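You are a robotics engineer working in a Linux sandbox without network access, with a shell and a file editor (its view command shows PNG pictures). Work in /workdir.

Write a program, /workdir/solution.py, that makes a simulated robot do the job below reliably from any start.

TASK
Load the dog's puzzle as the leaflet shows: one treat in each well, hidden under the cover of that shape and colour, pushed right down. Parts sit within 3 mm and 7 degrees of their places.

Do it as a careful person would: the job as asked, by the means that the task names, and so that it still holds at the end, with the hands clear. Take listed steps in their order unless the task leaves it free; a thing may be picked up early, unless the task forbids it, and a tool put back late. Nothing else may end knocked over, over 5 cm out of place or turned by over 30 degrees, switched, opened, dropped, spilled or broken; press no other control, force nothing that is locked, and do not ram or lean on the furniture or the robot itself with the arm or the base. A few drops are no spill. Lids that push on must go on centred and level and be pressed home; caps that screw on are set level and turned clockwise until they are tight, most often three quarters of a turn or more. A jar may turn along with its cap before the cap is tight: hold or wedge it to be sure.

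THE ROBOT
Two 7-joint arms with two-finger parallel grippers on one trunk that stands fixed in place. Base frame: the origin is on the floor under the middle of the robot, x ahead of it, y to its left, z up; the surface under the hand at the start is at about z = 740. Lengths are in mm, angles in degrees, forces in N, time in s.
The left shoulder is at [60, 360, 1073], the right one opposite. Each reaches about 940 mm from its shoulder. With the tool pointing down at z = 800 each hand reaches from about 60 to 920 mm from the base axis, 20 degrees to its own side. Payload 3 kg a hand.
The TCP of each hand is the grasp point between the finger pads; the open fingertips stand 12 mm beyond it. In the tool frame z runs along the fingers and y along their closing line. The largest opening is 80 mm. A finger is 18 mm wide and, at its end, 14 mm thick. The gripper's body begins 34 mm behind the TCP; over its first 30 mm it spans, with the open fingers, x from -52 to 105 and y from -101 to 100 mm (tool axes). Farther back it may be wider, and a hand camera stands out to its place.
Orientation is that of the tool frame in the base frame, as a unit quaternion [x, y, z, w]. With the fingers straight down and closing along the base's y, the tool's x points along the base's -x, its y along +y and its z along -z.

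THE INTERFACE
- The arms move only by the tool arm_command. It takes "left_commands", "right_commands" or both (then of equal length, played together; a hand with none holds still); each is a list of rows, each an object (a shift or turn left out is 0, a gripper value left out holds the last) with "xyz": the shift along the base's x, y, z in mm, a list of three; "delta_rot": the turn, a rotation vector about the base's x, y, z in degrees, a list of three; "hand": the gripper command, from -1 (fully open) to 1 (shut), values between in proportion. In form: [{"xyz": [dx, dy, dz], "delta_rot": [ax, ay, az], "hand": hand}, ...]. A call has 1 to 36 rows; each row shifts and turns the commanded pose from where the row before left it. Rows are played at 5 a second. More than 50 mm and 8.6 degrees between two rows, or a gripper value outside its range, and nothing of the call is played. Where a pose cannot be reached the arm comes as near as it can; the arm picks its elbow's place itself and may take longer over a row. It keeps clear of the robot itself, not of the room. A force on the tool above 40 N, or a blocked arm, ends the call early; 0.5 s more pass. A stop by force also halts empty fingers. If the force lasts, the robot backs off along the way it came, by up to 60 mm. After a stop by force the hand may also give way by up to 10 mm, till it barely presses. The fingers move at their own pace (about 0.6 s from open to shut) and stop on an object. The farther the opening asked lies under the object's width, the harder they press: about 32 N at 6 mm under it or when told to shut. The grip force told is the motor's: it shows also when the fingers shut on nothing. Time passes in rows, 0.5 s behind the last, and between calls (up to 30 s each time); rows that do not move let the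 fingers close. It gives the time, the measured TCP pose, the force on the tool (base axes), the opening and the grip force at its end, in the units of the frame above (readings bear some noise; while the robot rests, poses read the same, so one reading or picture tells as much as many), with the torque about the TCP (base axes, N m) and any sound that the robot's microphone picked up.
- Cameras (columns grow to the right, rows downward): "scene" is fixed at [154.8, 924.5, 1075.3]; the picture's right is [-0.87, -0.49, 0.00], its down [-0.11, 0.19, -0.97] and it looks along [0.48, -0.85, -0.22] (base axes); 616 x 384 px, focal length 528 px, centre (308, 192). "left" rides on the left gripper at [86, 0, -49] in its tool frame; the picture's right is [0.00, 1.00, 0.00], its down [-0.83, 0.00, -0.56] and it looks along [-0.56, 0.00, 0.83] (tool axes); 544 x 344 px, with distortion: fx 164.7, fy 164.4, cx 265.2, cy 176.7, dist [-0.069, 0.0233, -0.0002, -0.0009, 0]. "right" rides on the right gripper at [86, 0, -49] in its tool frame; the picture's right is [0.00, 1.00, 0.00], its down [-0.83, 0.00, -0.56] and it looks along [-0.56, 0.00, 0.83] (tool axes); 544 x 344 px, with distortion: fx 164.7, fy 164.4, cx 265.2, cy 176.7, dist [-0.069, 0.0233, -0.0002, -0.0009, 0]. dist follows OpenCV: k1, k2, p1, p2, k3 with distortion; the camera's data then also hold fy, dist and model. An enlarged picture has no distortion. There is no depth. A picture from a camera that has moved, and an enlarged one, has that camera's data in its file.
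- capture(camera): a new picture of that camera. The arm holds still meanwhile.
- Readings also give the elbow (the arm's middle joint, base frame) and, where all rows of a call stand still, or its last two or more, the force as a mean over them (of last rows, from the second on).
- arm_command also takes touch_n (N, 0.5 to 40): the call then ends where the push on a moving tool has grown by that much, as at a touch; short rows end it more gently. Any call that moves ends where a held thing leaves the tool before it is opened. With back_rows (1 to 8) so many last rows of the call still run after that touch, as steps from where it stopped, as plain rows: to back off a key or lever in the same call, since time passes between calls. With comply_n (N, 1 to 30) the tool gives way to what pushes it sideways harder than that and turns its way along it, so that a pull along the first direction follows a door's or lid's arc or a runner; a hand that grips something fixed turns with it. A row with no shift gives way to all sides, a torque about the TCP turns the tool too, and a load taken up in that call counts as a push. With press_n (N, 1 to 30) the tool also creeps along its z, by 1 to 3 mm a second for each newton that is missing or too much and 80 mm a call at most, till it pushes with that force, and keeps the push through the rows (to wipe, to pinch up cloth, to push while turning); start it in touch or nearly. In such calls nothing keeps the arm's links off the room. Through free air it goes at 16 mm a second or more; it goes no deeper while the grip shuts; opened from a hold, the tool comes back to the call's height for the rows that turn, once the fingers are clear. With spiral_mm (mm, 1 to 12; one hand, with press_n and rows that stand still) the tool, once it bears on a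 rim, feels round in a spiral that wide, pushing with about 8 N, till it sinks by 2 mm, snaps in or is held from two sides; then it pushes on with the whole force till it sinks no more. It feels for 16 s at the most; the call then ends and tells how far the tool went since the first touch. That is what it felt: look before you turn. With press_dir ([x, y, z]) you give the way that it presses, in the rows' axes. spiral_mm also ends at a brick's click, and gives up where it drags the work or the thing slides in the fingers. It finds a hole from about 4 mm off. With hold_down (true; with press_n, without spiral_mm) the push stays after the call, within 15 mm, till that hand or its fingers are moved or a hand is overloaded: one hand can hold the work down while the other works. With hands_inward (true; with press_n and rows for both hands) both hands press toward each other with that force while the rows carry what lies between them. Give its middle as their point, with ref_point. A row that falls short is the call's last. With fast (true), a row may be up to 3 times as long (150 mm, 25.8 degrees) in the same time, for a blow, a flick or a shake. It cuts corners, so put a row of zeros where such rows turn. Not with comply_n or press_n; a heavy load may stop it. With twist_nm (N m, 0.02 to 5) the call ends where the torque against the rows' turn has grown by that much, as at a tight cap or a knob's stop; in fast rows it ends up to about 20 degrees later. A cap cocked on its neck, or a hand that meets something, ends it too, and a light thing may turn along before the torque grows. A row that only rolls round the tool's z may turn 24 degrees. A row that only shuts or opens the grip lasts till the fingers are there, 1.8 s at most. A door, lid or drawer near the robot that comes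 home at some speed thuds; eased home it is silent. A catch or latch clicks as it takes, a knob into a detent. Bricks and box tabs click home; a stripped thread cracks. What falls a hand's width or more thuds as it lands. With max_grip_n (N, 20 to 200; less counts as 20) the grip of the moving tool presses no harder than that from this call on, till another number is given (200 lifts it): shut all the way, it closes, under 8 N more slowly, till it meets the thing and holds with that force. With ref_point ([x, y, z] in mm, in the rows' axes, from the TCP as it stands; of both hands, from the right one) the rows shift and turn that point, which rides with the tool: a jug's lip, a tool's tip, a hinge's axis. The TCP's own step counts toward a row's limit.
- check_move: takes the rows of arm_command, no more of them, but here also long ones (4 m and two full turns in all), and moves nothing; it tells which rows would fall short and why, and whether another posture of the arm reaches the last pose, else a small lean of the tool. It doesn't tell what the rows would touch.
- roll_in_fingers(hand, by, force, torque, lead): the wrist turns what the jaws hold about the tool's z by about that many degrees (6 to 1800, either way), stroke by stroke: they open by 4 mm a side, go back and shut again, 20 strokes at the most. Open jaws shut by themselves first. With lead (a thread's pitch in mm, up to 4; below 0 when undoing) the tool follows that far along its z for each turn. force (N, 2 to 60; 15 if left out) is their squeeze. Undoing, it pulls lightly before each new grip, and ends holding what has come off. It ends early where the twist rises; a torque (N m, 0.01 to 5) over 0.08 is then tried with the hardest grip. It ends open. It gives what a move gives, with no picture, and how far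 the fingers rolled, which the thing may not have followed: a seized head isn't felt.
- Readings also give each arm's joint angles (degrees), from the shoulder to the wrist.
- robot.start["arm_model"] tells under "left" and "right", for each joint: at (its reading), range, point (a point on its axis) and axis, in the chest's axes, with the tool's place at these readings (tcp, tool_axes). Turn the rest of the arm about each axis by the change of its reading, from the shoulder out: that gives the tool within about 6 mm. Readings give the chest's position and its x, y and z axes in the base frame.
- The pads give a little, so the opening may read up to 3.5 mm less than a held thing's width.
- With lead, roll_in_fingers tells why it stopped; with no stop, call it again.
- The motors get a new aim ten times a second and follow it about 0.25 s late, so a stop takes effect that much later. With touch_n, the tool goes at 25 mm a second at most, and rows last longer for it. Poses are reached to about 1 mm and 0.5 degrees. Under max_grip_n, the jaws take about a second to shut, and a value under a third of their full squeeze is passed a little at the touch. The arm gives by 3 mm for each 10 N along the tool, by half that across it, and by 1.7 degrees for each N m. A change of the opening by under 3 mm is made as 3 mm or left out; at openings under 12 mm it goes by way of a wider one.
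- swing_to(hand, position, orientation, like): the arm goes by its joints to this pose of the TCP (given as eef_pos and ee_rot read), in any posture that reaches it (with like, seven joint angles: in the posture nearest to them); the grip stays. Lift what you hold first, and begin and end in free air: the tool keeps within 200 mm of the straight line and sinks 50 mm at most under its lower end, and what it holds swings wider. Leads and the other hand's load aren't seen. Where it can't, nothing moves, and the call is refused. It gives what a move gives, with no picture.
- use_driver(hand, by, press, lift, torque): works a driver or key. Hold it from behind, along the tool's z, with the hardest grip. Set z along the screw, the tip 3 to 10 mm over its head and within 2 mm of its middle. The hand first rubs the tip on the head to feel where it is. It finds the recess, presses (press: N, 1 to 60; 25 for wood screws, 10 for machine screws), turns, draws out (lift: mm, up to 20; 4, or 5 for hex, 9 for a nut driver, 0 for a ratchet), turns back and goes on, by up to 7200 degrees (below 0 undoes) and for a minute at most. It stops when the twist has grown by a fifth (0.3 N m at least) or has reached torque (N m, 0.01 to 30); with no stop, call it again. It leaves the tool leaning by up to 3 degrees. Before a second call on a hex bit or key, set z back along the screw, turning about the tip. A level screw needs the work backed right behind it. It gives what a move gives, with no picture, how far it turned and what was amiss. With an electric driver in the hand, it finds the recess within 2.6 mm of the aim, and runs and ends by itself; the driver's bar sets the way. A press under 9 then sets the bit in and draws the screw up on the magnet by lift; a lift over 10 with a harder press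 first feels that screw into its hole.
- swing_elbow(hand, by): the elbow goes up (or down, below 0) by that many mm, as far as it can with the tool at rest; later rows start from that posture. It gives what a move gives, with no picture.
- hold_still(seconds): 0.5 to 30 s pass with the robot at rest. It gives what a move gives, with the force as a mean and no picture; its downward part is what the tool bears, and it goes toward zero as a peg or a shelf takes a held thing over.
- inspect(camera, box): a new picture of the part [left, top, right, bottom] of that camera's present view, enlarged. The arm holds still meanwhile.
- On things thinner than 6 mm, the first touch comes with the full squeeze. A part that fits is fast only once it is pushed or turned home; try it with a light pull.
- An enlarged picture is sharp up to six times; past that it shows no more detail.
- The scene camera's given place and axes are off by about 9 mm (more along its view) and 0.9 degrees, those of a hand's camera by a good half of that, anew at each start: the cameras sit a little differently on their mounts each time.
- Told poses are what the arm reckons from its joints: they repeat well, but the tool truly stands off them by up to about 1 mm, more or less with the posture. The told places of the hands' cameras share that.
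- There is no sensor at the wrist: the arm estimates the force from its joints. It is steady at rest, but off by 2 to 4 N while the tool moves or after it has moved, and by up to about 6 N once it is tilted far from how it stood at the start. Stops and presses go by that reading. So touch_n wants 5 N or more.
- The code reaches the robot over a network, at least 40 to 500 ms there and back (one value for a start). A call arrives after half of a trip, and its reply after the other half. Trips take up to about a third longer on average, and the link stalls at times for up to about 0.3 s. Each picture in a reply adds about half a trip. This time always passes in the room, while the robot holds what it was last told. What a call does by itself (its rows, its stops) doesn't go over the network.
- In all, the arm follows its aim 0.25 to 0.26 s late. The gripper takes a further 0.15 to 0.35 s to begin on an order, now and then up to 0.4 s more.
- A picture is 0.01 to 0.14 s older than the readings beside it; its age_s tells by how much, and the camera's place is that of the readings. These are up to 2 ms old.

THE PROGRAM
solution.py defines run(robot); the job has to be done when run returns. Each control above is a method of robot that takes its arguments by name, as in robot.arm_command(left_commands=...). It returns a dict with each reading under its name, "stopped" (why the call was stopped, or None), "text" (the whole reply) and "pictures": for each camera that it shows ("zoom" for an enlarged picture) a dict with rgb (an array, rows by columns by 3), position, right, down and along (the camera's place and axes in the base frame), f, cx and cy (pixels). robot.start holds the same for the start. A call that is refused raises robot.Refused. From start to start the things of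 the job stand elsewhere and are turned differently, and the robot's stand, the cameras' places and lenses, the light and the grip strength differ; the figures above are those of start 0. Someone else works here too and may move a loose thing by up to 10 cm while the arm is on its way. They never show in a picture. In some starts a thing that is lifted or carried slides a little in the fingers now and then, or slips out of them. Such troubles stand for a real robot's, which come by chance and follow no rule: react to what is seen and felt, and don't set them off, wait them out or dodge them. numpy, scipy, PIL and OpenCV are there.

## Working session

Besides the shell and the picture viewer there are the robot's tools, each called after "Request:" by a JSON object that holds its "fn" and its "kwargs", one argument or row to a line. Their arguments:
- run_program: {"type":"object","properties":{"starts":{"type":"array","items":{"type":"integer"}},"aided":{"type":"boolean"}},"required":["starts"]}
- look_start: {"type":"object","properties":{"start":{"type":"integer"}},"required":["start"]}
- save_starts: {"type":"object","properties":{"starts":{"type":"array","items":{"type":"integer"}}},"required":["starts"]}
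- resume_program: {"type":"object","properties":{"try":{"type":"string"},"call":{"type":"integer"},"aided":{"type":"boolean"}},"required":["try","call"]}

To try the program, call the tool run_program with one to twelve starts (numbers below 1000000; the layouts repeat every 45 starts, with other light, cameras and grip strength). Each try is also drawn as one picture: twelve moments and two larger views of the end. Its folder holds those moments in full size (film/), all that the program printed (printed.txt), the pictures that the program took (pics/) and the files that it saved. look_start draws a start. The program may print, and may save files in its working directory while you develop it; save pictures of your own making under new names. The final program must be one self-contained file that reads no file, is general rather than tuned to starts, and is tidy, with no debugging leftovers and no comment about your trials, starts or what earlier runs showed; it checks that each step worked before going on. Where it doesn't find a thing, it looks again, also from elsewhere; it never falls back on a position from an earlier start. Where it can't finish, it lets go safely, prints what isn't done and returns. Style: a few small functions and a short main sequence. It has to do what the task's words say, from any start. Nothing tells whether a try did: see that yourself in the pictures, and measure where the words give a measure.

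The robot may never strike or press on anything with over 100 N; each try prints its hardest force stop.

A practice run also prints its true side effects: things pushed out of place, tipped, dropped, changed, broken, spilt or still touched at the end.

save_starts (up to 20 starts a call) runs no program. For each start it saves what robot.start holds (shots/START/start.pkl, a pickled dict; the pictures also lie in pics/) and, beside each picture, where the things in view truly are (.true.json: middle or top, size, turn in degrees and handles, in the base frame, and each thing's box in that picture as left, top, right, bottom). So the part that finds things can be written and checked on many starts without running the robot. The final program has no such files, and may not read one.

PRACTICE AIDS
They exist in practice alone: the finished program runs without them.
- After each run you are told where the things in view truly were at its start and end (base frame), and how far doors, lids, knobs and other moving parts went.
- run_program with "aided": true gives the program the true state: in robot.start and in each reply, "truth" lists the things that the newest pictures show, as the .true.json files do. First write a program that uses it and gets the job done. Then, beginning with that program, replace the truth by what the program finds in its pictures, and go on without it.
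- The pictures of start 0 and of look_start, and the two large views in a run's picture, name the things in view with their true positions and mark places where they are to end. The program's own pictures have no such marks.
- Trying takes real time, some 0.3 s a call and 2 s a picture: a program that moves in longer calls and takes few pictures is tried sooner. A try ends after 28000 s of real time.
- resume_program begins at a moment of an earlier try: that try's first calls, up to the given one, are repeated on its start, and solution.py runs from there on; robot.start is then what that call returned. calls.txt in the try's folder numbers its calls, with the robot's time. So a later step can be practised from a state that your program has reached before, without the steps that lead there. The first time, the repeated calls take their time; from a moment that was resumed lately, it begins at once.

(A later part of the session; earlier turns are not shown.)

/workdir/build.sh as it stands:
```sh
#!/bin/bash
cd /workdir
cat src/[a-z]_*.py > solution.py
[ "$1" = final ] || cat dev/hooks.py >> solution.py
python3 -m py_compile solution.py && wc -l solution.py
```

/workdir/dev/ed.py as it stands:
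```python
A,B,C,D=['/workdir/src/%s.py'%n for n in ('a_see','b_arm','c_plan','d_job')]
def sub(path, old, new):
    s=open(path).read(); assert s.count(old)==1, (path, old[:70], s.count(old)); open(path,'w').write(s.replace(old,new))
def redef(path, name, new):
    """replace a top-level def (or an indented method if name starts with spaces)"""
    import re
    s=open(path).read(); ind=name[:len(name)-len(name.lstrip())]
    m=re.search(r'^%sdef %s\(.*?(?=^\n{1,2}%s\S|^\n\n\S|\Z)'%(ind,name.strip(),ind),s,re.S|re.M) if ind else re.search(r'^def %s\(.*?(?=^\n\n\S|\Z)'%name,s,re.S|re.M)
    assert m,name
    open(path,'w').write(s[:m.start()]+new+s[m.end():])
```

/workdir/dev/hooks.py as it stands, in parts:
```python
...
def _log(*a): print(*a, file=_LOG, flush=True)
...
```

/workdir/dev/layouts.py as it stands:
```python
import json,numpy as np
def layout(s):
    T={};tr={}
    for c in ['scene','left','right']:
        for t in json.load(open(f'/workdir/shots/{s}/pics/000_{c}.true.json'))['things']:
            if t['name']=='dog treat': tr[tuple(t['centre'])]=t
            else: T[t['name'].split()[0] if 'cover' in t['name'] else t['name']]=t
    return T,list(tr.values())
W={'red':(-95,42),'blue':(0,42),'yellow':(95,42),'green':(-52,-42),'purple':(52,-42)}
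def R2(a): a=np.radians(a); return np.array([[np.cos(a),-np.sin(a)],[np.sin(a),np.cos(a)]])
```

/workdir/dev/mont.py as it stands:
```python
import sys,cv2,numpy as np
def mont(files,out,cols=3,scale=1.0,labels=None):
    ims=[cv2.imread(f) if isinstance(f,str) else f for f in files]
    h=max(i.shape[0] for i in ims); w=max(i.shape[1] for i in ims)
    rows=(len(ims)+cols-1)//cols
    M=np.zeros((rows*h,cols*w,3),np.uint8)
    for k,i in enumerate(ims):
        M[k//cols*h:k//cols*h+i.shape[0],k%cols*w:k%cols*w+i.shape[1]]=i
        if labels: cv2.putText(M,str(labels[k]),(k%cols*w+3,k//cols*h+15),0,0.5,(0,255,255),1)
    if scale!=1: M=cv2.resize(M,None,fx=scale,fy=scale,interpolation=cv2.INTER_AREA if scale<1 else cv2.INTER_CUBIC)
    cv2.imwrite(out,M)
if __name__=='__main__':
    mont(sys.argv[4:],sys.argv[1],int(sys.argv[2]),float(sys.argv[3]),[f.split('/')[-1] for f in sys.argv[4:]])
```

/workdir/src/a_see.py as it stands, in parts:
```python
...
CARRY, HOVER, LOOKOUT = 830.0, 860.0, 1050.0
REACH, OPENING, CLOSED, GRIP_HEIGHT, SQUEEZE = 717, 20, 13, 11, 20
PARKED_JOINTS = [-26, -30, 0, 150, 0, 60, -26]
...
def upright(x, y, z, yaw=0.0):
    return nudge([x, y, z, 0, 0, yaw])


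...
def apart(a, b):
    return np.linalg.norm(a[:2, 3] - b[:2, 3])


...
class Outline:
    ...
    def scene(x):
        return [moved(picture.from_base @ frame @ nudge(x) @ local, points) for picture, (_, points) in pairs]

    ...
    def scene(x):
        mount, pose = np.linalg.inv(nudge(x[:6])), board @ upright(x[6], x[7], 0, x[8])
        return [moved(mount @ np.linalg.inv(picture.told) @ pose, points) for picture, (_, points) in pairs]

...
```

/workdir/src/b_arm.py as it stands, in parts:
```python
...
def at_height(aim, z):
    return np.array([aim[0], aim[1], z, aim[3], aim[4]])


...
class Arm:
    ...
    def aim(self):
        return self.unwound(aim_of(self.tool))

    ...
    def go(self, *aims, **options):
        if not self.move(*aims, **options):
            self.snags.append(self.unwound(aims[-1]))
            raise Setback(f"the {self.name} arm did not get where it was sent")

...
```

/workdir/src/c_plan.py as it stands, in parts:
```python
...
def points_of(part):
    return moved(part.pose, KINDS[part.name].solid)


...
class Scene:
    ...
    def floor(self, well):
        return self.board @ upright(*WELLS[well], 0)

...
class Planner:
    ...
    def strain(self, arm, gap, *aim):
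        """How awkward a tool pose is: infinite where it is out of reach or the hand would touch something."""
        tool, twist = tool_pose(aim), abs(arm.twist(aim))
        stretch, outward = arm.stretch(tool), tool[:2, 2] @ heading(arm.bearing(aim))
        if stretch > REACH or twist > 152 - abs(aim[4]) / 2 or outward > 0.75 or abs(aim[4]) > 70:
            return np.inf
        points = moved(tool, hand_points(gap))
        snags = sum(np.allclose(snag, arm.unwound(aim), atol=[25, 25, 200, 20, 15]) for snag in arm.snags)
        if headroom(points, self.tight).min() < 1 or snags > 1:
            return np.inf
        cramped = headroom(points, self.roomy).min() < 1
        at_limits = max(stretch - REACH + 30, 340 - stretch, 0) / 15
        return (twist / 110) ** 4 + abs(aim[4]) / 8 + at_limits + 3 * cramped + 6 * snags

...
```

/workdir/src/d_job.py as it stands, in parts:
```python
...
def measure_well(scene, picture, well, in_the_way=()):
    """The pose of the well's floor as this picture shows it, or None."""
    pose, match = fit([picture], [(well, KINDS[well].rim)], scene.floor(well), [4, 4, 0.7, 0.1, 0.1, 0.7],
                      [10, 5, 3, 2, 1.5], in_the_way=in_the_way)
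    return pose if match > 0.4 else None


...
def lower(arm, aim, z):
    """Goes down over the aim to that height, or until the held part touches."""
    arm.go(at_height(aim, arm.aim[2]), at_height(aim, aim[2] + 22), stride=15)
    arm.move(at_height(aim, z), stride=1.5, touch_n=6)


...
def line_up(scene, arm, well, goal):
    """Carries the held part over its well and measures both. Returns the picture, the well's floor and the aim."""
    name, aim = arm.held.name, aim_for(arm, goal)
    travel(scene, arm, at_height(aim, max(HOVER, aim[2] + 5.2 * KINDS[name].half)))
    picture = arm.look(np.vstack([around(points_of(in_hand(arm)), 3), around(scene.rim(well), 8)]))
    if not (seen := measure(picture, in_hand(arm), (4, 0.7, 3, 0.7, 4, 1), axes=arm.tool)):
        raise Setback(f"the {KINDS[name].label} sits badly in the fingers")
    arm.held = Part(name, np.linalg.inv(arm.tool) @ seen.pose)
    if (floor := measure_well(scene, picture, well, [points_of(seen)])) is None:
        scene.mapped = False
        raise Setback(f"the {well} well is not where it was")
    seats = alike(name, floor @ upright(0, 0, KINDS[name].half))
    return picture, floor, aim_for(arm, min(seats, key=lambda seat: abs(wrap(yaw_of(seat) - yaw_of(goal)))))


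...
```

Request:
{"fn": "run_program", "kwargs": {
  "starts": [2,3,6,7,8,10]
}}

```text
start 2: the program ran to its end; ended at 816 s after 471 calls; force stops 0; side effects: none; picture: runs/031_start2/film.png
truly, at the start (base frame, mm): puzzle board middle [597.0, 182.0, 759.0], turned 9.0 degrees; dog treat middle [530.0, 477.0, 753.0], turned -127.0 degrees; red round cover middle [654.0, -208.0, 759.0], turned -138.0 degrees; dog treat middle [507.0, 431.0, 753.0], turned -123.0 degrees; blue square cover middle [722.0, -57.0, 759.0], turned -97.0 degrees; dog treat middle [588.0, 448.0, 753.0], turned -110.0 degrees; yellow hexagonal cover middle [547.0, 2.0, 759.0], turned 180.0 degrees; dog treat middle [565.0, 401.0, 753.0], turned -115.0 degrees; green oval cover middle [452.0, -100.0, 759.0], turned -177.0 degrees; dog treat middle [635.0, 395.0, 753.0], turned -127.0 degrees; purple arched cover middle [635.0, -84.0, 759.0], turned -88.0 degrees; feeder cover middle [620.0, -355.0, 754.0], turned -90.0 degrees; ant moat middle [765.0, -345.0, 753.0], turned -90.0 degrees; hanger rod middle [765.0, -440.0, 795.0], turned 90.0 degrees; treat plate middle [577.0, 425.0, 746.0], turned -117.0 degrees; puzzle leaflet middle [882.0, 122.0, 873.0], turned -91.0 degrees
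truly, at the end (base frame, mm): puzzle board middle [597.0, 182.0, 759.0], turned 9.0 degrees; dog treat middle [551.0, 132.0, 779.0], turned -171.0 degrees; red round cover middle [496.0, 207.0, 789.0], turned -151.0 degrees; blue square cover middle [591.0, 222.0, 789.0], turned -81.0 degrees; yellow hexagonal cover middle [685.0, 236.0, 789.0], turned 129.0 degrees; green oval cover middle [552.0, 133.0, 789.0], turned -171.0 degrees; purple arched cover middle [654.0, 150.0, 789.0], turned 8.0 degrees; treat plate middle [577.0, 425.0, 746.0], turned -117.0 degrees; nectar dish middle [640.0, -580.0, 774.0], turned -90.0 degrees; feeder cover middle [620.0, -355.0, 754.0], turned -90.0 degrees; feeder flower middle [605.0, -745.0, 746.0], turned -21.0 degrees
Looking again: TEST drop treat.
Looking again: TEST drop treat.
Looking again: the left arm did not get where it was sent.
Looking again: TEST drop yellow.
Looking again: the treat is no longer in the middle of the purple well.
Looking again: TEST drop purple.

start 3: the program ran to its end; ended at 825 s after 466 calls; force stops 0; side effects: none; picture: runs/031_start3/film.png
truly, at the start (base frame, mm): puzzle board middle [554.0, 74.0, 759.0], turned -8.0 degrees; dog treat middle [560.0, 334.0, 753.0], turned -85.0 degrees; red round cover middle [658.0, -156.0, 759.0], turned -167.0 degrees; dog treat middle [574.0, 284.0, 753.0], turned -81.0 degrees; blue square cover middle [725.0, -213.0, 759.0], turned -72.0 degrees; dog treat middle [623.0, 351.0, 753.0], turned -68.0 degrees; yellow hexagonal cover middle [476.0, -142.0, 759.0], turned -148.0 degrees; dog treat middle [636.0, 301.0, 753.0], turned -73.0 degrees; green oval cover middle [519.0, -246.0, 759.0], turned -86.0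 degrees; dog treat middle [692.0, 343.0, 753.0], turned -85.0 degrees; purple arched cover middle [703.0, -88.0, 759.0], turned -7.0 degrees; treat plate middle [630.0, 326.0, 746.0], turned -75.0 degrees; feeder cover middle [670.0, -405.0, 754.0], turned -90.0 degrees; puzzle leaflet middle [976.0, -9.0, 873.0], turned -80.0 degrees; ant moat middle [815.0, -395.0, 753.0], turned -90.0 degrees
truly, at the end (base frame, mm): puzzle board middle [554.0, 74.0, 759.0], turned -8.0 degrees; red round cover middle [465.0, 127.0, 789.0], turned -176.0 degrees; blue square cover middle [560.0, 114.0, 789.0], turned -98.0 degrees; dog treat middle [496.0, 41.0, 779.0], turned -98.0 degrees; yellow hexagonal cover middle [654.0, 100.0, 789.0], turned -128.0 degrees; green oval cover middle [497.0, 39.0, 789.0], turned -8.0 degrees; purple arched cover middle [601.0, 27.0, 789.0], turned -8.0 degrees; feeder cover middle [670.0, -405.0, 754.0], turned -90.0 degrees; treat plate middle [630.0, 326.0, 746.0], turned -75.0 degrees; nectar dish middle [690.0, -630.0, 774.0], turned -90.0 degrees
Looking again: TEST drop treat.
Looking again: the treat is not where it was.
Looking again: TEST drop blue.
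Looking again: TEST drop green.
Looking again: TEST drop green.

start 6: the program ran to its end; ended at 714 s after 427 calls; force stops 0; side effects: none; picture: runs/031_start6/film.png
truly, at the start (base frame, mm): puzzle board middle [541.0, 132.0, 759.0], turned -4.0 degrees; dog treat middle [656.0, 433.0, 753.0], turned -104.0 degrees; red round cover middle [752.0, -172.0, 759.0], turned 21.0 degrees; dog treat middle [652.0, 381.0, 753.0], turned -100.0 degrees; blue square cover middle [844.0, -183.0, 759.0], turned 79.0 degrees; dog treat middle [721.0, 428.0, 753.0], turned -87.0 degrees; yellow hexagonal cover middle [688.0, -70.0, 759.0], turned 126.0 degrees; dog treat middle [717.0, 376.0, 753.0], turned -92.0 degrees; green oval cover middle [538.0, -153.0, 759.0], turned 113.0 degrees; dog treat middle [784.0, 398.0, 753.0], turned -104.0 degrees; purple arched cover middle [778.0, -51.0, 759.0], turned 38.0 degrees; treat plate middle [719.0, 402.0, 746.0], turned -94.0 degrees; puzzle leaflet middle [1029.0, 211.0, 873.0], turned -93.0 degrees; feeder cover middle [720.0, -355.0, 754.0], turned -90.0 degrees
truly, at the end (base frame, mm): puzzle board middle [541.0, 132.0, 759.0], turned -4.0 degrees; red round cover middle [449.0, 179.0, 789.0], turned 16.0 degrees; blue square cover middle [544.0, 172.0, 789.0], turned 86.0 degrees; dog treat middle [590.0, 87.0, 779.0], turned 85.0 degrees; yellow hexagonal cover middle [638.0, 165.0, 789.0], turned 115.0 degrees; green oval cover middle [486.0, 94.0, 789.0], turned 176.0 degrees; dog treat middle [486.0, 93.0, 779.0], turned -94.0 degrees; purple arched cover middle [590.0, 87.0, 789.0], turned -5.0 degrees
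Looking again: the treat slipped out of the fingers.
Looking again: TEST drop treat.
Looking again: the blue cover slipped out of the fingers.
Looking again: TEST drop yellow.

start 7: the program ran to its end; ended at 990 s after 499 calls; force stops 0; side effects: none; picture: runs/031_start7/film.png
truly, at the start (base frame, mm): puzzle board middle [532.0, 85.0, 759.0], turned -180.0 degrees; dog treat middle [696.0, 439.0, 753.0], turned -104.0 degrees; red round cover middle [665.0, -183.0, 759.0], turned 102.0 degrees; dog treat middle [692.0, 388.0, 753.0], turned -100.0 degrees; blue square cover middle [682.0, -93.0, 759.0], turned -80.0 degrees; dog treat middle [760.0, 435.0, 753.0], turned -87.0 degrees; yellow hexagonal cover middle [443.0, -107.0, 759.0], turned 172.0 degrees; dog treat middle [757.0, 383.0, 753.0], turned -92.0 degrees; green oval cover middle [491.0, -233.0, 759.0], turned -13.0 degrees; dog treat middle [824.0, 405.0, 753.0], turned -104.0 degrees; purple arched cover middle [551.0, -145.0, 759.0], turned 69.0 degrees; feeder cover middle [620.0, -355.0, 754.0], turned -90.0 degrees; puzzle leaflet middle [907.0, 92.0, 873.0], turned -96.0 degrees; ant moat middle [765.0, -345.0, 753.0], turned -90.0 degrees; treat plate middle [759.0, 409.0, 746.0], turned -94.0 degrees; hanger rod middle [765.0, -440.0, 795.0], turned 90.0 degrees
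truly, at the end (base frame, mm): puzzle board middle [532.0, 85.0, 759.0], turned -180.0 degrees; dog treat middle [438.0, 45.0, 779.0], turned -90.0 degrees; red round cover middle [628.0, 45.0, 789.0], turned 153.0 degrees; dog treat middle [627.0, 44.0, 779.0], turned -90.0 degrees; blue square cover middle [533.0, 44.0, 789.0], turned -90.0 degrees; dog treat middle [479.0, 125.0, 779.0], turned -90.0 degrees; yellow hexagonal cover middle [438.0, 44.0, 789.0], turned -179.0 degrees; dog treat middle [532.0, 43.0, 779.0], turned -90.0 degrees; green oval cover middle [584.0, 127.0, 789.0], turned 0.0 degrees; dog treat middle [584.0, 128.0, 779.0], turned -90.0 degrees; purple arched cover middle [481.0, 125.0, 789.0], turned 180.0 degrees; nectar dish middle [640.0, -580.0, 774.0], turned -90.0 degrees; feeder cover middle [620.0, -355.0, 754.0], turned -90.0 degrees; feeder flower middle [605.0, -745.0, 746.0], turned -21.0 degrees
Looking again: TEST drop treat.
Looking again: TEST drop treat.
Looking again: TEST drop treat.
Looking again: TEST drop red.
Looking again: the treat is no longer in the middle of the red well.

start 8: the program ran to its end; ended at 1041 s after 513 calls; force stops 0; side effects: none; picture: runs/031_start8/film.png
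truly, at the start (base frame, mm): puzzle board middle [675.0, 62.0, 759.0], turned 176.0 degrees; dog treat middle [524.0, 296.0, 753.0], turned -91.0 degrees; red round cover middle [616.0, -234.0, 759.0], turned -92.0 degrees; dog treat middle [532.0, 244.0, 753.0], turned -87.0 degrees; blue square cover middle [780.0, -224.0, 759.0], turned -126.0 degrees; dog treat middle [588.0, 306.0, 753.0], turned -74.0 degrees; yellow hexagonal cover middle [580.0, -141.0, 759.0], turned 91.0 degrees; dog treat middle [596.0, 254.0, 753.0], turned -79.0 degrees; green oval cover middle [467.0, -146.0, 759.0], turned -91.0 degrees; dog treat middle [656.0, 290.0, 753.0], turned -91.0 degrees; purple arched cover middle [675.0, -134.0, 759.0], turned 81.0 degrees; treat plate middle [592.0, 280.0, 746.0], turned -81.0 degrees; feeder cover middle [670.0, -405.0, 754.0], turned -90.0 degrees
truly, at the end (base frame, mm): puzzle board middle [675.0, 62.0, 759.0], turned 176.0 degrees; red round cover middle [767.0, 14.0, 789.0], turned -101.0 degrees; blue square cover middle [673.0, 22.0, 789.0], turned -94.0 degrees; dog treat middle [730.0, 101.0, 779.0], turned -94.0 degrees; yellow hexagonal cover middle [578.0, 29.0, 789.0], turned 116.0 degrees; green oval cover middle [730.0, 99.0, 789.0], turned -4.0 degrees; dog treat middle [626.0, 106.0, 779.0], turned 175.0 degrees; purple arched cover middle [627.0, 107.0, 789.0], turned 176.0 degrees; feeder cover middle [670.0, -405.0, 754.0], turned -90.0 degrees; treat plate middle [592.0, 280.0, 746.0], turned -81.0 degrees; nectar dish middle [690.0, -630.0, 774.0], turned -90.0 degrees
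Looking again: TEST drop treat.
Looking again: TEST drop yellow.
Looking again: TEST drop purple.
Looking again: TEST drop purple.
Looking again: the left arm did not get where it was sent.
Looking again: the left arm did not get where it was sent.
Looking again: the purple cover slipped out of the fingers.

start 10: the program ran to its end; ended at 969 s after 523 calls; force stops 0; side effects: none; picture: runs/031_start10/film.png
truly, at the start (base frame, mm): puzzle board middle [492.0, 12.0, 759.0], turned 175.0 degrees; dog treat middle [501.0, 297.0, 753.0], turned -97.0 degrees; red round cover middle [661.0, -283.0, 759.0], turned -48.0 degrees; dog treat middle [504.0, 245.0, 753.0], turned -93.0 degrees; blue square cover middle [697.0, -136.0, 759.0], turned -85.0 degrees; dog treat middle [566.0, 301.0, 753.0], turned -79.0 degrees; yellow hexagonal cover middle [621.0, -154.0, 759.0], turned -72.0 degrees; dog treat middle [569.0, 249.0, 753.0], turned -85.0 degrees; green oval cover middle [460.0, -236.0, 759.0], turned -148.0 degrees; dog treat middle [632.0, 279.0, 753.0], turned -96.0 degrees; purple arched cover middle [762.0, -43.0, 759.0], turned 77.0 degrees; feeder cover middle [620.0, -405.0, 754.0], turned -90.0 degrees; treat plate middle [567.0, 275.0, 746.0], turned -87.0 degrees; ant moat middle [765.0, -395.0, 753.0], turned -90.0 degrees; hanger rod middle [765.0, -490.0, 795.0], turned 90.0 degrees; nectar dish middle [640.0, -630.0, 774.0], turned -90.0 degrees
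truly, at the end (base frame, mm): puzzle board middle [492.0, 12.0, 759.0], turned 175.0 degrees; dog treat middle [394.0, -21.0, 779.0], turned 57.0 degrees; red round cover middle [583.0, -36.0, 789.0], turned 37.0 degrees; dog treat middle [489.0, -29.0, 779.0], turned -94.0 degrees; blue square cover middle [489.0, -27.0, 789.0], turned -4.0 degrees; dog treat middle [443.0, 58.0, 779.0], turned -94.0 degrees; yellow hexagonal cover middle [394.0, -21.0, 789.0], turned -65.0 degrees; dog treat middle [583.0, -36.0, 779.0], turned -94.0 degrees; green oval cover middle [546.0, 50.0, 789.0], turned 175.0 degrees; dog treat middle [546.0, 49.0, 779.0], turned -94.0 degrees; purple arched cover middle [442.0, 57.0, 789.0], turned 175.0 degrees; feeder cover middle [620.0, -405.0, 754.0], turned -90.0 degrees; nectar dish middle [640.0, -630.0, 774.0], turned -90.0 degrees; treat plate middle [568.0, 275.0, 746.0], turned -87.0 degrees
Looking again: TEST drop treat.
Looking again: TEST drop treat.
Looking again: the treat is not where it was.
Looking again: TEST drop treat.
Looking again: TEST drop red.
Looking again: the treat is no longer in the middle of the red well.
Looking again: the left arm did not get where it was sent.
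```

```bash
cd /workdir; for s in 2 8 10; do echo "== $s"; grep -B4 "SETBACK the left arm" runs/031_start$s/log.txt | cut -c1-250; done; echo; grep "^load\|plan\|SETBACK\|sits\|fallen\|slide\|review" runs/031_start10/log.txt | cut -c1-150 | awk '/^load/{printf "\n"} {printf "%s | ", $0}' | sed 's/  */ /g' | cut -c1-900
```

```text
== 2
  L t357 n1  [723.  -59.1 860.4  -6.4  -0.2] gap 60.3 F [0.0, 1.0, 1.1] J [ 26  61  11  55 -11  65  30] 
   fit remeasure measure blue [722.8 -59.9 759.1  -6.7   0. ] d [-1.5  3.4  0.7 -0.4  0. ] match 1.00 pic 64
  L t359 n5  [721.  -56.7 815.3  -7.3   0.2] gap 60.3 F [1.3, 0.8, 0.5] J [ 26  64  11  57 -11  60  29] 
  L t361 n8 {'touch_n': 9} [721.9 -57.2 790.4  -7.3  -0.2] gap 60.3 F [0.8, 0.6, 1.9] J [ 26  67  10  54 -11  60  29] stopped in row 5 (left hand): the force on the tool changed by as much as was asked; the commanded pose now li
SETBACK the left arm did not get where it was sent pic 64
== 8
  L t673 n34  [ 416.1  180.2  863.5 -202.7    0.4] gap 12.6 F [-0.6, -0.2, -0.2] J [  36    0   -9  156    0   24 -176] 
  L t675 n1  [ 416.1  180.2  863.5 -202.7    0.4] gap 80.0 F [-0.8, -0.2, -0.1] J [  36    0   -9  156    0   24 -176] 
  L t680 n17  [ 380.9  279.7  864.9 -118.     0.1] gap 80.0 F [0.9, 0.8, -1.4] J [  21  -10   -8  169   -4   21 -102] 
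  L t686 n17  [295.7 254.3 865.2 -46.4  -0.3] gap 80.0 F [-0.2, 0.4, -0.5] J [-32 -90  90 174  90  90 -72] 
SETBACK the left arm did not get where it was sent pic 94
--
  L t702 n34  [ 404.4  174.3  864.4 -204.4    0. ] gap 12.8 F [-0.1, 0.0, -0.9] J [  13   -1   16  158    1   24 -177] 
  L t704 n1  [ 404.4  174.3  864.4 -204.4    0. ] gap 80.0 F [-0.1, 0.0, -1.0] J [  13   -1   16  158    1   24 -177] 
  L t710 n17  [ 370.7  277.6  864.6 -119.7    0.2] gap 80.0 F [-0.3, 1.4, -1.9] J [  -1  -12   19  170   12   21 -113] 
  L t714 n17  [296.6 255.6 863.8 -57.   -0.3] gap 80.0 F [-0.4, 1.4, 0.3] J [-32 -90  90 174  90  90 -83] 
SETBACK the left arm did not get where it was sent pic 97
== 10
  L t641 n19  [439.4 396.9 859.9 -48.5 -55.6] gap 79.9 F [-1.9, 1.5, 2.4] J [-25  25  35 129 -42  87 -10] 
  L t643 n1  [439.3 397.  859.9 -48.5 -55.6] gap 53.1 F [-1.9, 1.5, 2.4] J [-25  25  35 129 -42  87 -10] 
  L t645 n5  [438.5 396.1 810.7 -48.6 -56. ] gap 53.1 F [1.4, -1.1, 0.0] J [-23  33  32 127 -45  85  -6] 
  L t648 n8 {'touch_n': 9} [439.3 397.7 766.9 -48.7 -55.6] gap 53.1 F [-0.9, 0.7, 1.0] J [-21  39  29 125 -48  82  -3] stopped in row 8 (left hand): the force on the tool changed by as much as was asked; the commanded pose now li
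SETBACK the left arm did not get where it was sent pic 109

review | 
load ('treat', 'red') | plan treat [568.8 249.8 753. 5.7 0. ] left (270, 0, 0, 0, 0) goal [583.7 -34.4 779. -4.1 0. ] cost 4.2 | sits [0. 0.7 0.5] 1 True | 
load ('treat', 'blue') | plan treat [504.1 245.6 753. -2.5 0. ] right (90, 0, 0, 0, 0) goal [489. -27.5 779. -4.1 0. ] cost 4.2 | SETBACK TEST drop treat pic 34 | review | sits [0.4 0.9 0.9] 2.2 True | 
load ('treat', 'blue') | plan treat [492.6 11.5 779. -4. 0. ] right (90, 0, 0, 0, 0) goal [489. -27.5 779. -4.1 0. ] cost 3.7 | sits [-0. -0.6 0.5] 1 True | 
load ('treat', 'yellow') | plan treat [500.7 297.6 753. -6.1 0. ] left (270, 0, 0, 0, 0) goal [394.2 -20.6 779. -4.1 0. ] cost 4.3 | SETBACK TEST drop treat pic 46 | review | sits [ 0. -1.7 0.5] 2.2 True | sits [0.4 0.9 0.7] 2.2 True | 
load ('treat', 'yellow') | plan treat [441.9 127.6 753. -6.5 0. ] left (270, 10, 8, 0, 0) goal [ 400. -174. 748.9 0. 0. ] cost 15.4 | SETBACK the treat is not where it was pic 54 | review | sits [ 0. -1.7 0.6] 2.2 True | sits [0.4 1. 0.5] 2.2 True | 
load ('treat', 'yellow') | plan treat [422.9 194.1 753. -16.8 0. ] right (90, 0, 0, 0, 0) goal [394.2 -20.6 779. -4.1 0. ] cost 4.1 | sits [-0.1 -0. 0.8] 1 True | 
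load ('treat', 'purple') | plan treat [565.8 301.6 753. 10.8 0. ] left (270, 0, 0, 0, 0) goal [443. 57.5 779. -4.1 0. ] cost 4.2 | sits [-0.1 1.3 0.6] 1 False | sits [-0.1 1.3 0.6] 5 True | slide [ 0.1 -1.3] | sits [-0.1 0. 0.3] 1.2 True | 
load ('treat', 'green') | plan treat [632.2 279.9 753. -5.7 0. ] left (270, 0, 0, 0, 0) goal [546.8 50.5 779. -4.1 0. ] cost 4.1 | SETBACK TEST drop treat pic 71 | review | sits [ 0.1 -1.7 0.7] 2.2 True | sits [-0.1 0.1 0.5] 2.2 True | sits [0.4 0.9 0.6] 2.2 True | sits [-0.2 -0.9 0.6] 2.2 True | 
load ('treat', 'green') | plan treat [551. 54.5 779. -5.1 0. ] right (90, 0, 0, 0, 0) goal [546.8 50.5 779. -4.1 0. ] cost 3.6 | sits [-0.4 -0.3 0.5] 1 True | 
load ('red', 'red') | plan red [ 663.4 -282.4 759. -0.8 0. ] right (60, 0, 0, 0, 0) goal [583.7 -34.4 789. -4.1 0. ] cost 9.1 | SETBACK TEST drop red pic 84 | fallen red [580. -39. 789. 0. 0.] -> [571.9 -40.9 796.8 -62.3 62.6] match 0.66 pics [86, 87, 88, 89] | review | sits [ 0.1 -1.7 0.6] 2.2 True | sits [ 0. -1.2 0.3] 2.2 True | sits [-0.1 0.1 0.5] 2.2 True | sits [-0.2 -0.9 0.5] 2.2 True | 
load ('red', 'red') | plan red [571.9 -40.9 796.8 -62.3 62.6] left (300, 0, 0, 0, 0) goal [583.7 -34.4 789. -64.1 0. ] cost 20.7 | sits [6.1 6.3 1.1] 2.8 False | SETBACK the treat is no longer in the middle of the red well pic 94 | fallen red [430. 405. 759. 0. 0.] -> [431.5 404.5 761.5 39.3 90.4] match 0.69 pics [98, 99, 100, 101] | review | sits [ 0. -1.7 0.6] 2.2 True | sits [ 0. -1.3 0.5] 2.2 True | sits [-0.1 0.1 0.2] 2.2 True | sits [-0.2 -0.9 0.6] 2.2 True | 
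load ('treat', 'red') | plan treat [591.7 -28.1 779. -2.6 0. ] right (90, 0, 0, 0, 0) goal [583.7 -34.4 779. -4.1 0. ] cost 3.6 | sits [ 0.1 -0.4 0.5] 1 True | 
load ('red', 'red') | plan red [431.5 404.5 761.5 39.3 90.4] left (180, 35, 4, 0, 0) goal [712. 153. 759. 120. 0.] cost 34.3 | SETBACK the left arm did not get where it was sent pic 109 | fallen red [430. 405. 759. 0. 0.] -> [ 431.5 404.6 761.5 -142.8 90.3] match 0.65 pics [111, 112, 113, 114] | review | sits [-0. -1.7 0.7] 2.2 True | sits [ 0. -1.3 0.6] 2.2 True | sits [-0.1 0.1 0.5] 2.2 True | sits [ 0.4 -1.2 0.1] 2.2 True | sits [-0.2 -0.9 0.2] 2.2 True | 
load ('red', 'red') | plan red [ 431.5 404.6 761.5 -142.8 90.3] left (0, 35, 4, 0, 0) goal [712. 153. 759. -60. 0.] cost 39.6 | 
load ('red', 'red') | plan red [712. 153. 759. -60. 0.] left (0, 0, 0, 0, 0) goal [583.7 -34.4 789. -64.1 0. ] cost 9.1 | sits [ 0.4 -1.5 1.2] 2.8 True | 
load ('blue', 'blue') | plan blue [ 698.3 -134.8 759.1 5.3 0. ] right (0, 0, 0, 0, 0) goal [489. -27.5 789. 85.9 0. ] cost 9.0 | sits [-0.2 -0.6 0.5] 2.8 True | 
load ('yellow', 'yellow') | plan yellow [ 623.6 -153.2 759. 47.9 0. ] left (240, 0, 0, 0, 0) goal [394.2 -20.6 789. 55.9 0. ] cost 9.0 | sits [-0.1 -0.9 1.2] 2.8 True | 
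load ('purple', 'purple') | plan purple [762.7 -40.3 759. 76.7 0. ] right (270, 0, 0, 0, 0) goal [443. 57.5 789. 175.9 0. ] cost 9.7 | sits [0. 1.1 0.6] 2.8 True | 
load ('green', 'green') | plan green [ 459.8 -236.6 759. 32.8 0. ] right (0, 0, 0, 0, 0) goal [546.8 50.5 789. -4.1 0. ] cost 9.0 | sits [ 0.1 -1.1 0.4] 2.8 True | review | sits [0.2 0.1 0. ] 5 True | sits [-0.5 -0.1 0. ] 5 True | sits None 5 False | sits [-0.4 -0.6 0. ] 5 True | sits [-0.1 -0.8 -0.1] 5 True | sits [ 0.2 0.7 -0.2] 5 True | 
```

```bash
cd /workdir && grep -A14 "SETBACK the left arm" runs/031_start2/log.txt | grep "standing\|fallen\|plan" | cut -c1-160; grep -n -A12 "plan yellow" runs/031_start10/log.txt | cut -c1-120 | tail -4; awk '$2>=835 && $2<=850' runs/031_start10/calls.txt | head -3; cat > solution.py <<'E'
def run(robot):
    r=robot.capture(camera='left')
    for t in r['truth']:
        if t['name']=='dog treat': print(t)
E
grep -n "load ('treat', 'purple')" -B3 runs/031_start10/log.txt | cut -c1-130; grep -n "load ('treat', 'purple')" -B12 runs/031_start10/log.txt | grep " t[0-9]" | tail -1 | cut -c1-80
```

```text
   standing blue [ 730. -126.  759.    0.    0.] -> [ 728.5 -123.3  759.1   -7.8    0. ] match 1.00 pic 66
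522-  L t836 n4  [ 621.1 -152.5  830.2  -71.9    0. ] gap 41.6 F [-1.6, 0.0, -1.9] J [ 32  57  16  68 -16  57 -22] 
523-  L t841 n19  [394.2 -20.7 898.9 -64.4  -0.1] gap 41.6 F [-1.7, 0.4, -1.8] J [ 26  10  22 136  -7  35 -11] 
524-   fit line_up measure yellow [394.3 -20.7 887.9  55.6   0.4] d [ 1.1 -0.3  0.1 -0.1  0.2] match 1.00 pic 128
525-   fit line_up measure_well yellow [394.2 -20.6 770.  175.9   0. ] d [-0.1  0.8 -0.  -0.1  0. ] match 1.00 pic 128
456 836.1 s arm_command
457 840.7 s arm_command
458 840.9 s inspect
197-   fit look_into measure_well yellow [394.2 -20.6 770.  175.9   0. ] d [-0.7 -0.5  0.4  0.   0. ] match 0.99 pic 64
198-   fit misfit measure treat [393.5 -21.1 779.4 175.9   0. ] d [-0.1 -0.   0.   0.8  0. ] match 1.00 pic 64
199-   sits [-0.1 -0.   0.8] 1 True
200:load ('treat', 'purple')
196-  R t313 n1  [393.  -21.9 860.9  85.9  -0.6] gap 12.9 F [2.4, 1.1, -0.5] J [
```

```bash
cd /workdir && awk '$2>=312 && $2<=314' runs/031_start10/calls.txt; cp runs/031_start10/o064.jpg dev/m.jpg; python3 dev/mont.py dev/m.png 2 1 runs/031_start10/o064.jpg runs/031_start10/o128.jpg; sed -i "s/camera='left'/camera='right'/" solution.py
```

```text
188 312.6 s arm_command
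189 312.8 s inspect
190 313.9 s swing_elbow
```

View /workdir/dev/m.png

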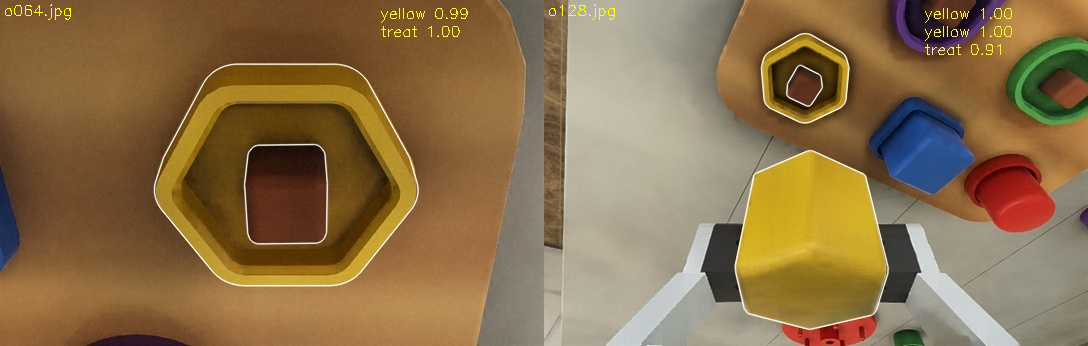

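Request:
{"fn": "resume_program", "kwargs": {
  "try": "031_start10",
  "call": 189,
  "aided": true
}}

```text
start 10: the program ran to its end; ended at 313 s after 1 calls; force stops 0; side effects: none; picture: runs/032_start10/film.png
truly, at the start (base frame, mm): puzzle board middle [492.0, 12.0, 759.0], turned 175.0 degrees; dog treat middle [501.0, 297.0, 753.0], turned -97.0 degrees; red round cover middle [661.0, -283.0, 759.0], turned -48.0 degrees; dog treat middle [504.0, 245.0, 753.0], turned -93.0 degrees; blue square cover middle [697.0, -136.0, 759.0], turned -85.0 degrees; dog treat middle [566.0, 301.0, 753.0], turned -79.0 degrees; yellow hexagonal cover middle [621.0, -154.0, 759.0], turned -72.0 degrees; dog treat middle [569.0, 249.0, 753.0], turned -85.0 degrees; green oval cover middle [460.0, -236.0, 759.0], turned -148.0 degrees; dog treat middle [632.0, 279.0, 753.0], turned -96.0 degrees; purple arched cover middle [762.0, -43.0, 759.0], turned 77.0 degrees; feeder cover middle [620.0, -405.0, 754.0], turned -90.0 degrees; treat plate middle [567.0, 275.0, 746.0], turned -87.0 degrees; ant moat middle [765.0, -395.0, 753.0], turned -90.0 degrees; hanger rod middle [765.0, -490.0, 795.0], turned 90.0 degrees; nectar dish middle [640.0, -630.0, 774.0], turned -90.0 degrees
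truly, at the end (base frame, mm): puzzle board middle [492.0, 12.0, 759.0], turned 175.0 degrees; dog treat middle [394.0, -21.0, 779.0], turned 57.0 degrees; red round cover middle [661.0, -283.0, 759.0], turned -48.0 degrees; dog treat middle [489.0, -29.0, 779.0], turned -94.0 degrees; blue square cover middle [697.0, -136.0, 759.0], turned -85.0 degrees; dog treat middle [566.0, 301.0, 753.0], turned -79.0 degrees; yellow hexagonal cover middle [621.0, -154.0, 759.0], turned -72.0 degrees; dog treat middle [583.0, -34.0, 779.0], turned -94.0 degrees; green oval cover middle [460.0, -236.0, 759.0], turned -148.0 degrees; dog treat middle [632.0, 279.0, 753.0], turned -96.0 degrees; purple arched cover middle [762.0, -43.0, 759.0], turned 77.0 degrees; treat plate middle [567.0, 275.0, 746.0], turned -87.0 degrees
{'name': 'dog treat', 'centre': [394.0, -21.0, 779.0], 'size': [18.0, 18.0, 18.0], 'yaw': 57.0, 'tilt': 90, 'foot_top_z': [770.0, 788.0]}
{'name': 'dog treat', 'centre': [489.0, -29.0, 779.0], 'size': [18.0, 18.0, 18.0], 'yaw': -94.0, 'tilt': 0, 'foot_top_z': [770.0, 788.0]}
{'name': 'dog treat', 'centre': [566.0, 301.0, 753.0], 'size': [18.0, 18.0, 18.0], 'yaw': -79.0, 'tilt': 0, 'foot_top_z': [744.0, 762.0]}
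{'name': 'dog treat', 'centre': [583.0, -34.0, 779.0], 'size': [18.0, 18.0, 18.0], 'yaw': -94.0, 'tilt': 0, 'foot_top_z': [770.0, 788.0]}
{'name': 'dog treat', 'centre': [632.0, 279.0, 753.0], 'size': [18.0, 18.0, 18.0], 'yaw': -96.0, 'tilt': 0, 'foot_top_z': [744.0, 762.0]}
```

```bash
cd /workdir && cat > /tmp/e.py <<'E'
import sys,re; sys.path[:0]=['/workdir/dev']
from ed import *
sub(C,"if stretch > REACH or twist","if not FOLDED < stretch < REACH or twist")
sub(A,"REACH, OPENING, CLOSED, GRIP_HEIGHT, SQUEEZE = 717, 20, 13, 11, 20","FOLDED, REACH = 225, 717\nOPENING, CLOSED, GRIP_HEIGHT, SQUEEZE = 20, 13, 11, 20")
sub(D,"    arm.go(at_height(aim, arm.aim[2]), at_height(aim, aim[2] + 22), stride=15)\n",
"    arm.go(at_height(aim, arm.aim[2]), stride=15)\n    arm.go(at_height(aim, aim[2] + 22), stride=8, touch_n=12)\n")
sub(D,'''    if (floor := measure_well(scene, picture, well, [points_of(seen)])) is None:
''','''    floor = measure_well(scene, picture, well, [points_of(seen)])
    if floor is None or apart(floor, scene.floor(well)) > 5:
''')
E
python3 /tmp/e.py; cat > dev/t_board.py <<'E'

_ld = load; _B = {}
def load(scene, name, well):
    if not _B:
        k = int(scene.arms[0].robot.start["pictures"]["left"]["rgb"].sum())
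        _B.update({2: (60, -50, 8), 6: (-9, 7, -3), 9: (-40, 70, 15)} if k % 2 else {1: (8, 0, 4), 5: (70, 30, -20), 8: (0, -90, 0)})
    if d := _B.pop(len(scene.loaded), None):
        _B["x"] = 0; scene.board = upright(d[0], d[1], 0) @ scene.board @ upright(0, 0, 0, d[2]); _log("SETBACK TEST board", d); print("TEST board", len(scene.loaded), d)
    return _ld(scene, name, well)
E
./build.sh; cat dev/t_board.py >> solution.py; cd dev; python3 t_plan.py | wc -l;  python3 t_plan.py | grep -c NONE
```

```text
1349 solution.py
23
0
```

Request:
{"fn": "run_program", "kwargs": {
  "starts": [12,13,15,17]
}}

```text
start 12: the program ran to its end; ended at 1093 s after 604 calls; force stops 0; side effects: none; picture: runs/033_start12/film.png
truly, at the start (base frame, mm): puzzle board middle [610.0, 158.0, 759.0], turned -168.0 degrees; dog treat middle [543.0, 449.0, 753.0], turned -89.0 degrees; red round cover middle [688.0, -196.0, 759.0], turned -25.0 degrees; dog treat middle [553.0, 398.0, 753.0], turned -85.0 degrees; blue square cover middle [745.0, -82.0, 759.0], turned 3.0 degrees; dog treat middle [607.0, 462.0, 753.0], turned -72.0 degrees; yellow hexagonal cover middle [591.0, -95.0, 759.0], turned 9.0 degrees; dog treat middle [617.0, 411.0, 753.0], turned -77.0 degrees; green oval cover middle [488.0, -167.0, 759.0], turned 108.0 degrees; dog treat middle [675.0, 448.0, 753.0], turned -89.0 degrees; purple arched cover middle [670.0, -81.0, 759.0], turned 122.0 degrees; feeder cover middle [620.0, -355.0, 754.0], turned -90.0 degrees; puzzle leaflet middle [934.0, 117.0, 873.0], turned -85.0 degrees; treat plate middle [612.0, 436.0, 746.0], turned -79.0 degrees; ant moat middle [765.0, -345.0, 753.0], turned -90.0 degrees; hanger rod middle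 [765.0, -440.0, 795.0], turned 90.0 degrees
truly, at the end (base frame, mm): puzzle board middle [610.0, 158.0, 759.0], turned -168.0 degrees; red round cover middle [711.0, 139.0, 789.0], turned -37.0 degrees; blue square cover middle [618.0, 120.0, 789.0], turned 12.0 degrees; yellow hexagonal cover middle [526.0, 99.0, 789.0], turned 12.0 degrees; green oval cover middle [653.0, 210.0, 789.0], turned -167.0 degrees; dog treat middle [652.0, 211.0, 779.0], turned -78.0 degrees; purple arched cover middle [550.0, 187.0, 789.0], turned -168.0 degrees; treat plate middle [612.0, 436.0, 746.0], turned -79.0 degrees; nectar dish middle [640.0, -580.0, 774.0], turned -90.0 degrees; feeder cover middle [620.0, -355.0, 754.0], turned -90.0 degrees; feeder flower middle [605.0, -745.0, 746.0], turned -21.0 degrees
TEST board 2 (60, -50, 8)
Looking again: the yellow well is not where it was.
TEST board 6 (-9, 7, -3)
Looking again: the blue cover is not where it was.
Looking again: the yellow well is not where it was.
TEST board 9 (-40, 70, 15)
Looking again: the green well is not where it was.

start 13: the program ran to its end; ended at 967 s after 532 calls; force stops 0; side effects: none; picture: runs/033_start13/film.png
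truly, at the start (base frame, mm): puzzle board middle [600.0, 133.0, 759.0], turned -92.0 degrees; dog treat middle [501.0, 424.0, 753.0], turned -107.0 degrees; red round cover middle [649.0, -168.0, 759.0], turned 46.0 degrees; dog treat middle [495.0, 373.0, 753.0], turned -103.0 degrees; blue square cover middle [767.0, -68.0, 759.0], turned -42.0 degrees; dog treat middle [566.0, 416.0, 753.0], turned -90.0 degrees; yellow hexagonal cover middle [352.0, 59.0, 759.0], turned -89.0 degrees; dog treat middle [559.0, 365.0, 753.0], turned -95.0 degrees; green oval cover middle [383.0, -38.0, 759.0], turned -63.0 degrees; dog treat middle [627.0, 383.0, 753.0], turned -107.0 degrees; purple arched cover middle [544.0, -91.0, 759.0], turned 95.0 degrees; feeder cover middle [620.0, -355.0, 754.0], turned -90.0 degrees; treat plate middle [563.0, 391.0, 746.0], turned -97.0 degrees; ant moat middle [765.0, -345.0, 753.0], turned -90.0 degrees; hanger rod middle [765.0, -440.0, 795.0], turned 90.0 degrees; nectar dish middle [640.0, -580.0, 774.0], turned -90.0 degrees
truly, at the end (base frame, mm): puzzle board middle [600.0, 133.0, 759.0], turned -92.0 degrees; dog treat middle [560.0, 186.0, 779.0], turned -92.0 degrees; red round cover middle [644.0, 226.0, 789.0], turned 45.0 degrees; blue square cover middle [641.0, 131.0, 789.0], turned -2.0 degrees; yellow hexagonal cover middle [637.0, 36.0, 789.0], turned -92.0 degrees; green oval cover middle [560.0, 186.0, 789.0], turned -92.0 degrees; purple arched cover middle [558.0, 82.0, 789.0], turned -92.0 degrees; treat plate middle [563.0, 391.0, 746.0], turned -97.0 degrees; nectar dish middle [640.0, -580.0, 774.0], turned -90.0 degrees; feeder cover middle [620.0, -355.0, 754.0], turned -90.0 degrees; feeder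 flower middle [605.0, -745.0, 746.0], turned -21.0 degrees
TEST board 2 (60, -50, 8)
Looking again: the yellow well is not where it was.
TEST board 6 (-9, 7, -3)
Looking again: the blue well is not where it was.
TEST board 9 (-40, 70, 15)
Looking again: the green well is not where it was.

start 15: the program ran to its end; ended at 973 s after 523 calls; force stops 0; side effects: none; picture: runs/033_start15/film.png
truly, at the start (base frame, mm): puzzle board middle [666.0, 174.0, 759.0], turned -87.0 degrees; dog treat middle [471.0, 502.0, 753.0], turned -125.0 degrees; red round cover middle [523.0, -57.0, 759.0], turned 10.0 degrees; dog treat middle [449.0, 455.0, 753.0], turned -121.0 degrees; blue square cover middle [707.0, -26.0, 759.0], turned -135.0 degrees; dog treat middle [530.0, 475.0, 753.0], turned -108.0 degrees; yellow hexagonal cover middle [394.0, 26.0, 759.0], turned -85.0 degrees; dog treat middle [508.0, 428.0, 753.0], turned -113.0 degrees; green oval cover middle [442.0, -150.0, 759.0], turned -18.0 degrees; dog treat middle [578.0, 424.0, 753.0], turned -125.0 degrees; purple arched cover middle [628.0, -31.0, 759.0], turned -93.0 degrees; feeder cover middle [620.0, -305.0, 754.0], turned -90.0 degrees; ant moat middle [765.0, -295.0, 753.0], turned -90.0 degrees; hanger rod middle [765.0, -390.0, 795.0], turned 90.0 degrees; puzzle leaflet middle [885.0, 114.0, 873.0], turned -91.0 degrees; treat plate middle [519.0, 451.0, 746.0], turned -115.0 degrees
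truly, at the end (base frame, mm): puzzle board middle [666.0, 174.0, 759.0], turned -87.0 degrees; dog treat middle [621.0, 225.0, 779.0], turned -176.0 degrees; red round cover middle [700.0, 272.0, 789.0], turned 18.0 degrees; blue square cover middle [707.0, 176.0, 789.0], turned -176.0 degrees; yellow hexagonal cover middle [712.0, 81.0, 789.0], turned -86.0 degrees; green oval cover middle [621.0, 224.0, 789.0], turned -86.0 degrees; purple arched cover middle [629.0, 120.0, 789.0], turned -86.0 degrees; treat plate middle [519.0, 451.0, 746.0], turned -115.0 degrees; nectar dish middle [640.0, -530.0, 774.0], turned -90.0 degrees; feeder flower middle [605.0, -695.0, 746.0], turned -21.0 degrees; feeder flower middle [535.0, -765.0, 746.0], turned -67.0 degrees; feeder cover middle [620.0, -305.0, 754.0], turned -90.0 degrees
TEST board 2 (60, -50, 8)
Looking again: the yellow well is not where it was.
TEST board 6 (-9, 7, -3)
Looking again: the blue well is not where it was.
TEST board 9 (-40, 70, 15)
Looking again: the green well is not where it was.

start 17: the program ran to its end; ended at 1110 s after 636 calls; force stops 0; side effects: none; picture: runs/033_start17/film.png
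truly, at the start (base frame, mm): puzzle board middle [587.0, 96.0, 759.0], turned -176.0 degrees; dog treat middle [654.0, 367.0, 753.0], turned -79.0 degrees; red round cover middle [708.0, -71.0, 759.0], turned -127.0 degrees; dog treat middle [672.0, 318.0, 753.0], turned -75.0 degrees; blue square cover middle [830.0, -147.0, 759.0], turned -140.0 degrees; dog treat middle [714.0, 390.0, 753.0], turned -62.0 degrees; yellow hexagonal cover middle [576.0, -88.0, 759.0], turned -22.0 degrees; dog treat middle [733.0, 342.0, 753.0], turned -67.0 degrees; green oval cover middle [500.0, -182.0, 759.0], turned 27.0 degrees; dog treat middle [784.0, 389.0, 753.0], turned -79.0 degrees; purple arched cover middle [814.0, -63.0, 759.0], turned -158.0 degrees; feeder cover middle [720.0, -355.0, 754.0], turned -90.0 degrees; ant moat middle [865.0, -345.0, 753.0], turned -90.0 degrees; hanger rod middle [865.0, -440.0, 795.0], turned 90.0 degrees; nectar dish middle [740.0, -580.0, 774.0], turned -90.0 degrees; treat plate middle [724.0, 366.0, 746.0], turned -69.0 degrees
truly, at the end (base frame, mm): puzzle board middle [587.0, 96.0, 759.0], turned -176.0 degrees; red round cover middle [684.0, 62.0, 789.0], turned -116.0 degrees; blue square cover middle [589.0, 57.0, 789.0], turned -86.0 degrees; yellow hexagonal cover middle [495.0, 50.0, 789.0], turned 4.0 degrees; green oval cover middle [635.0, 141.0, 789.0], turned 4.0 degrees; dog treat middle [636.0, 142.0, 779.0], turned -86.0 degrees; purple arched cover middle [533.0, 134.0, 789.0], turned -176.0 degrees
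Looking again: the left arm did not get where it was sent.
TEST board 2 (60, -50, 8)
Looking again: the yellow well is not where it was.
Looking again: the red cover slipped out of the fingers.
TEST board 6 (-9, 7, -3)
Looking again: the blue well is not where it was.
Looking again: the purple cover slipped out of the fingers.
TEST board 9 (-40, 70, 15)
Looking again: the green well is not where it was.
```

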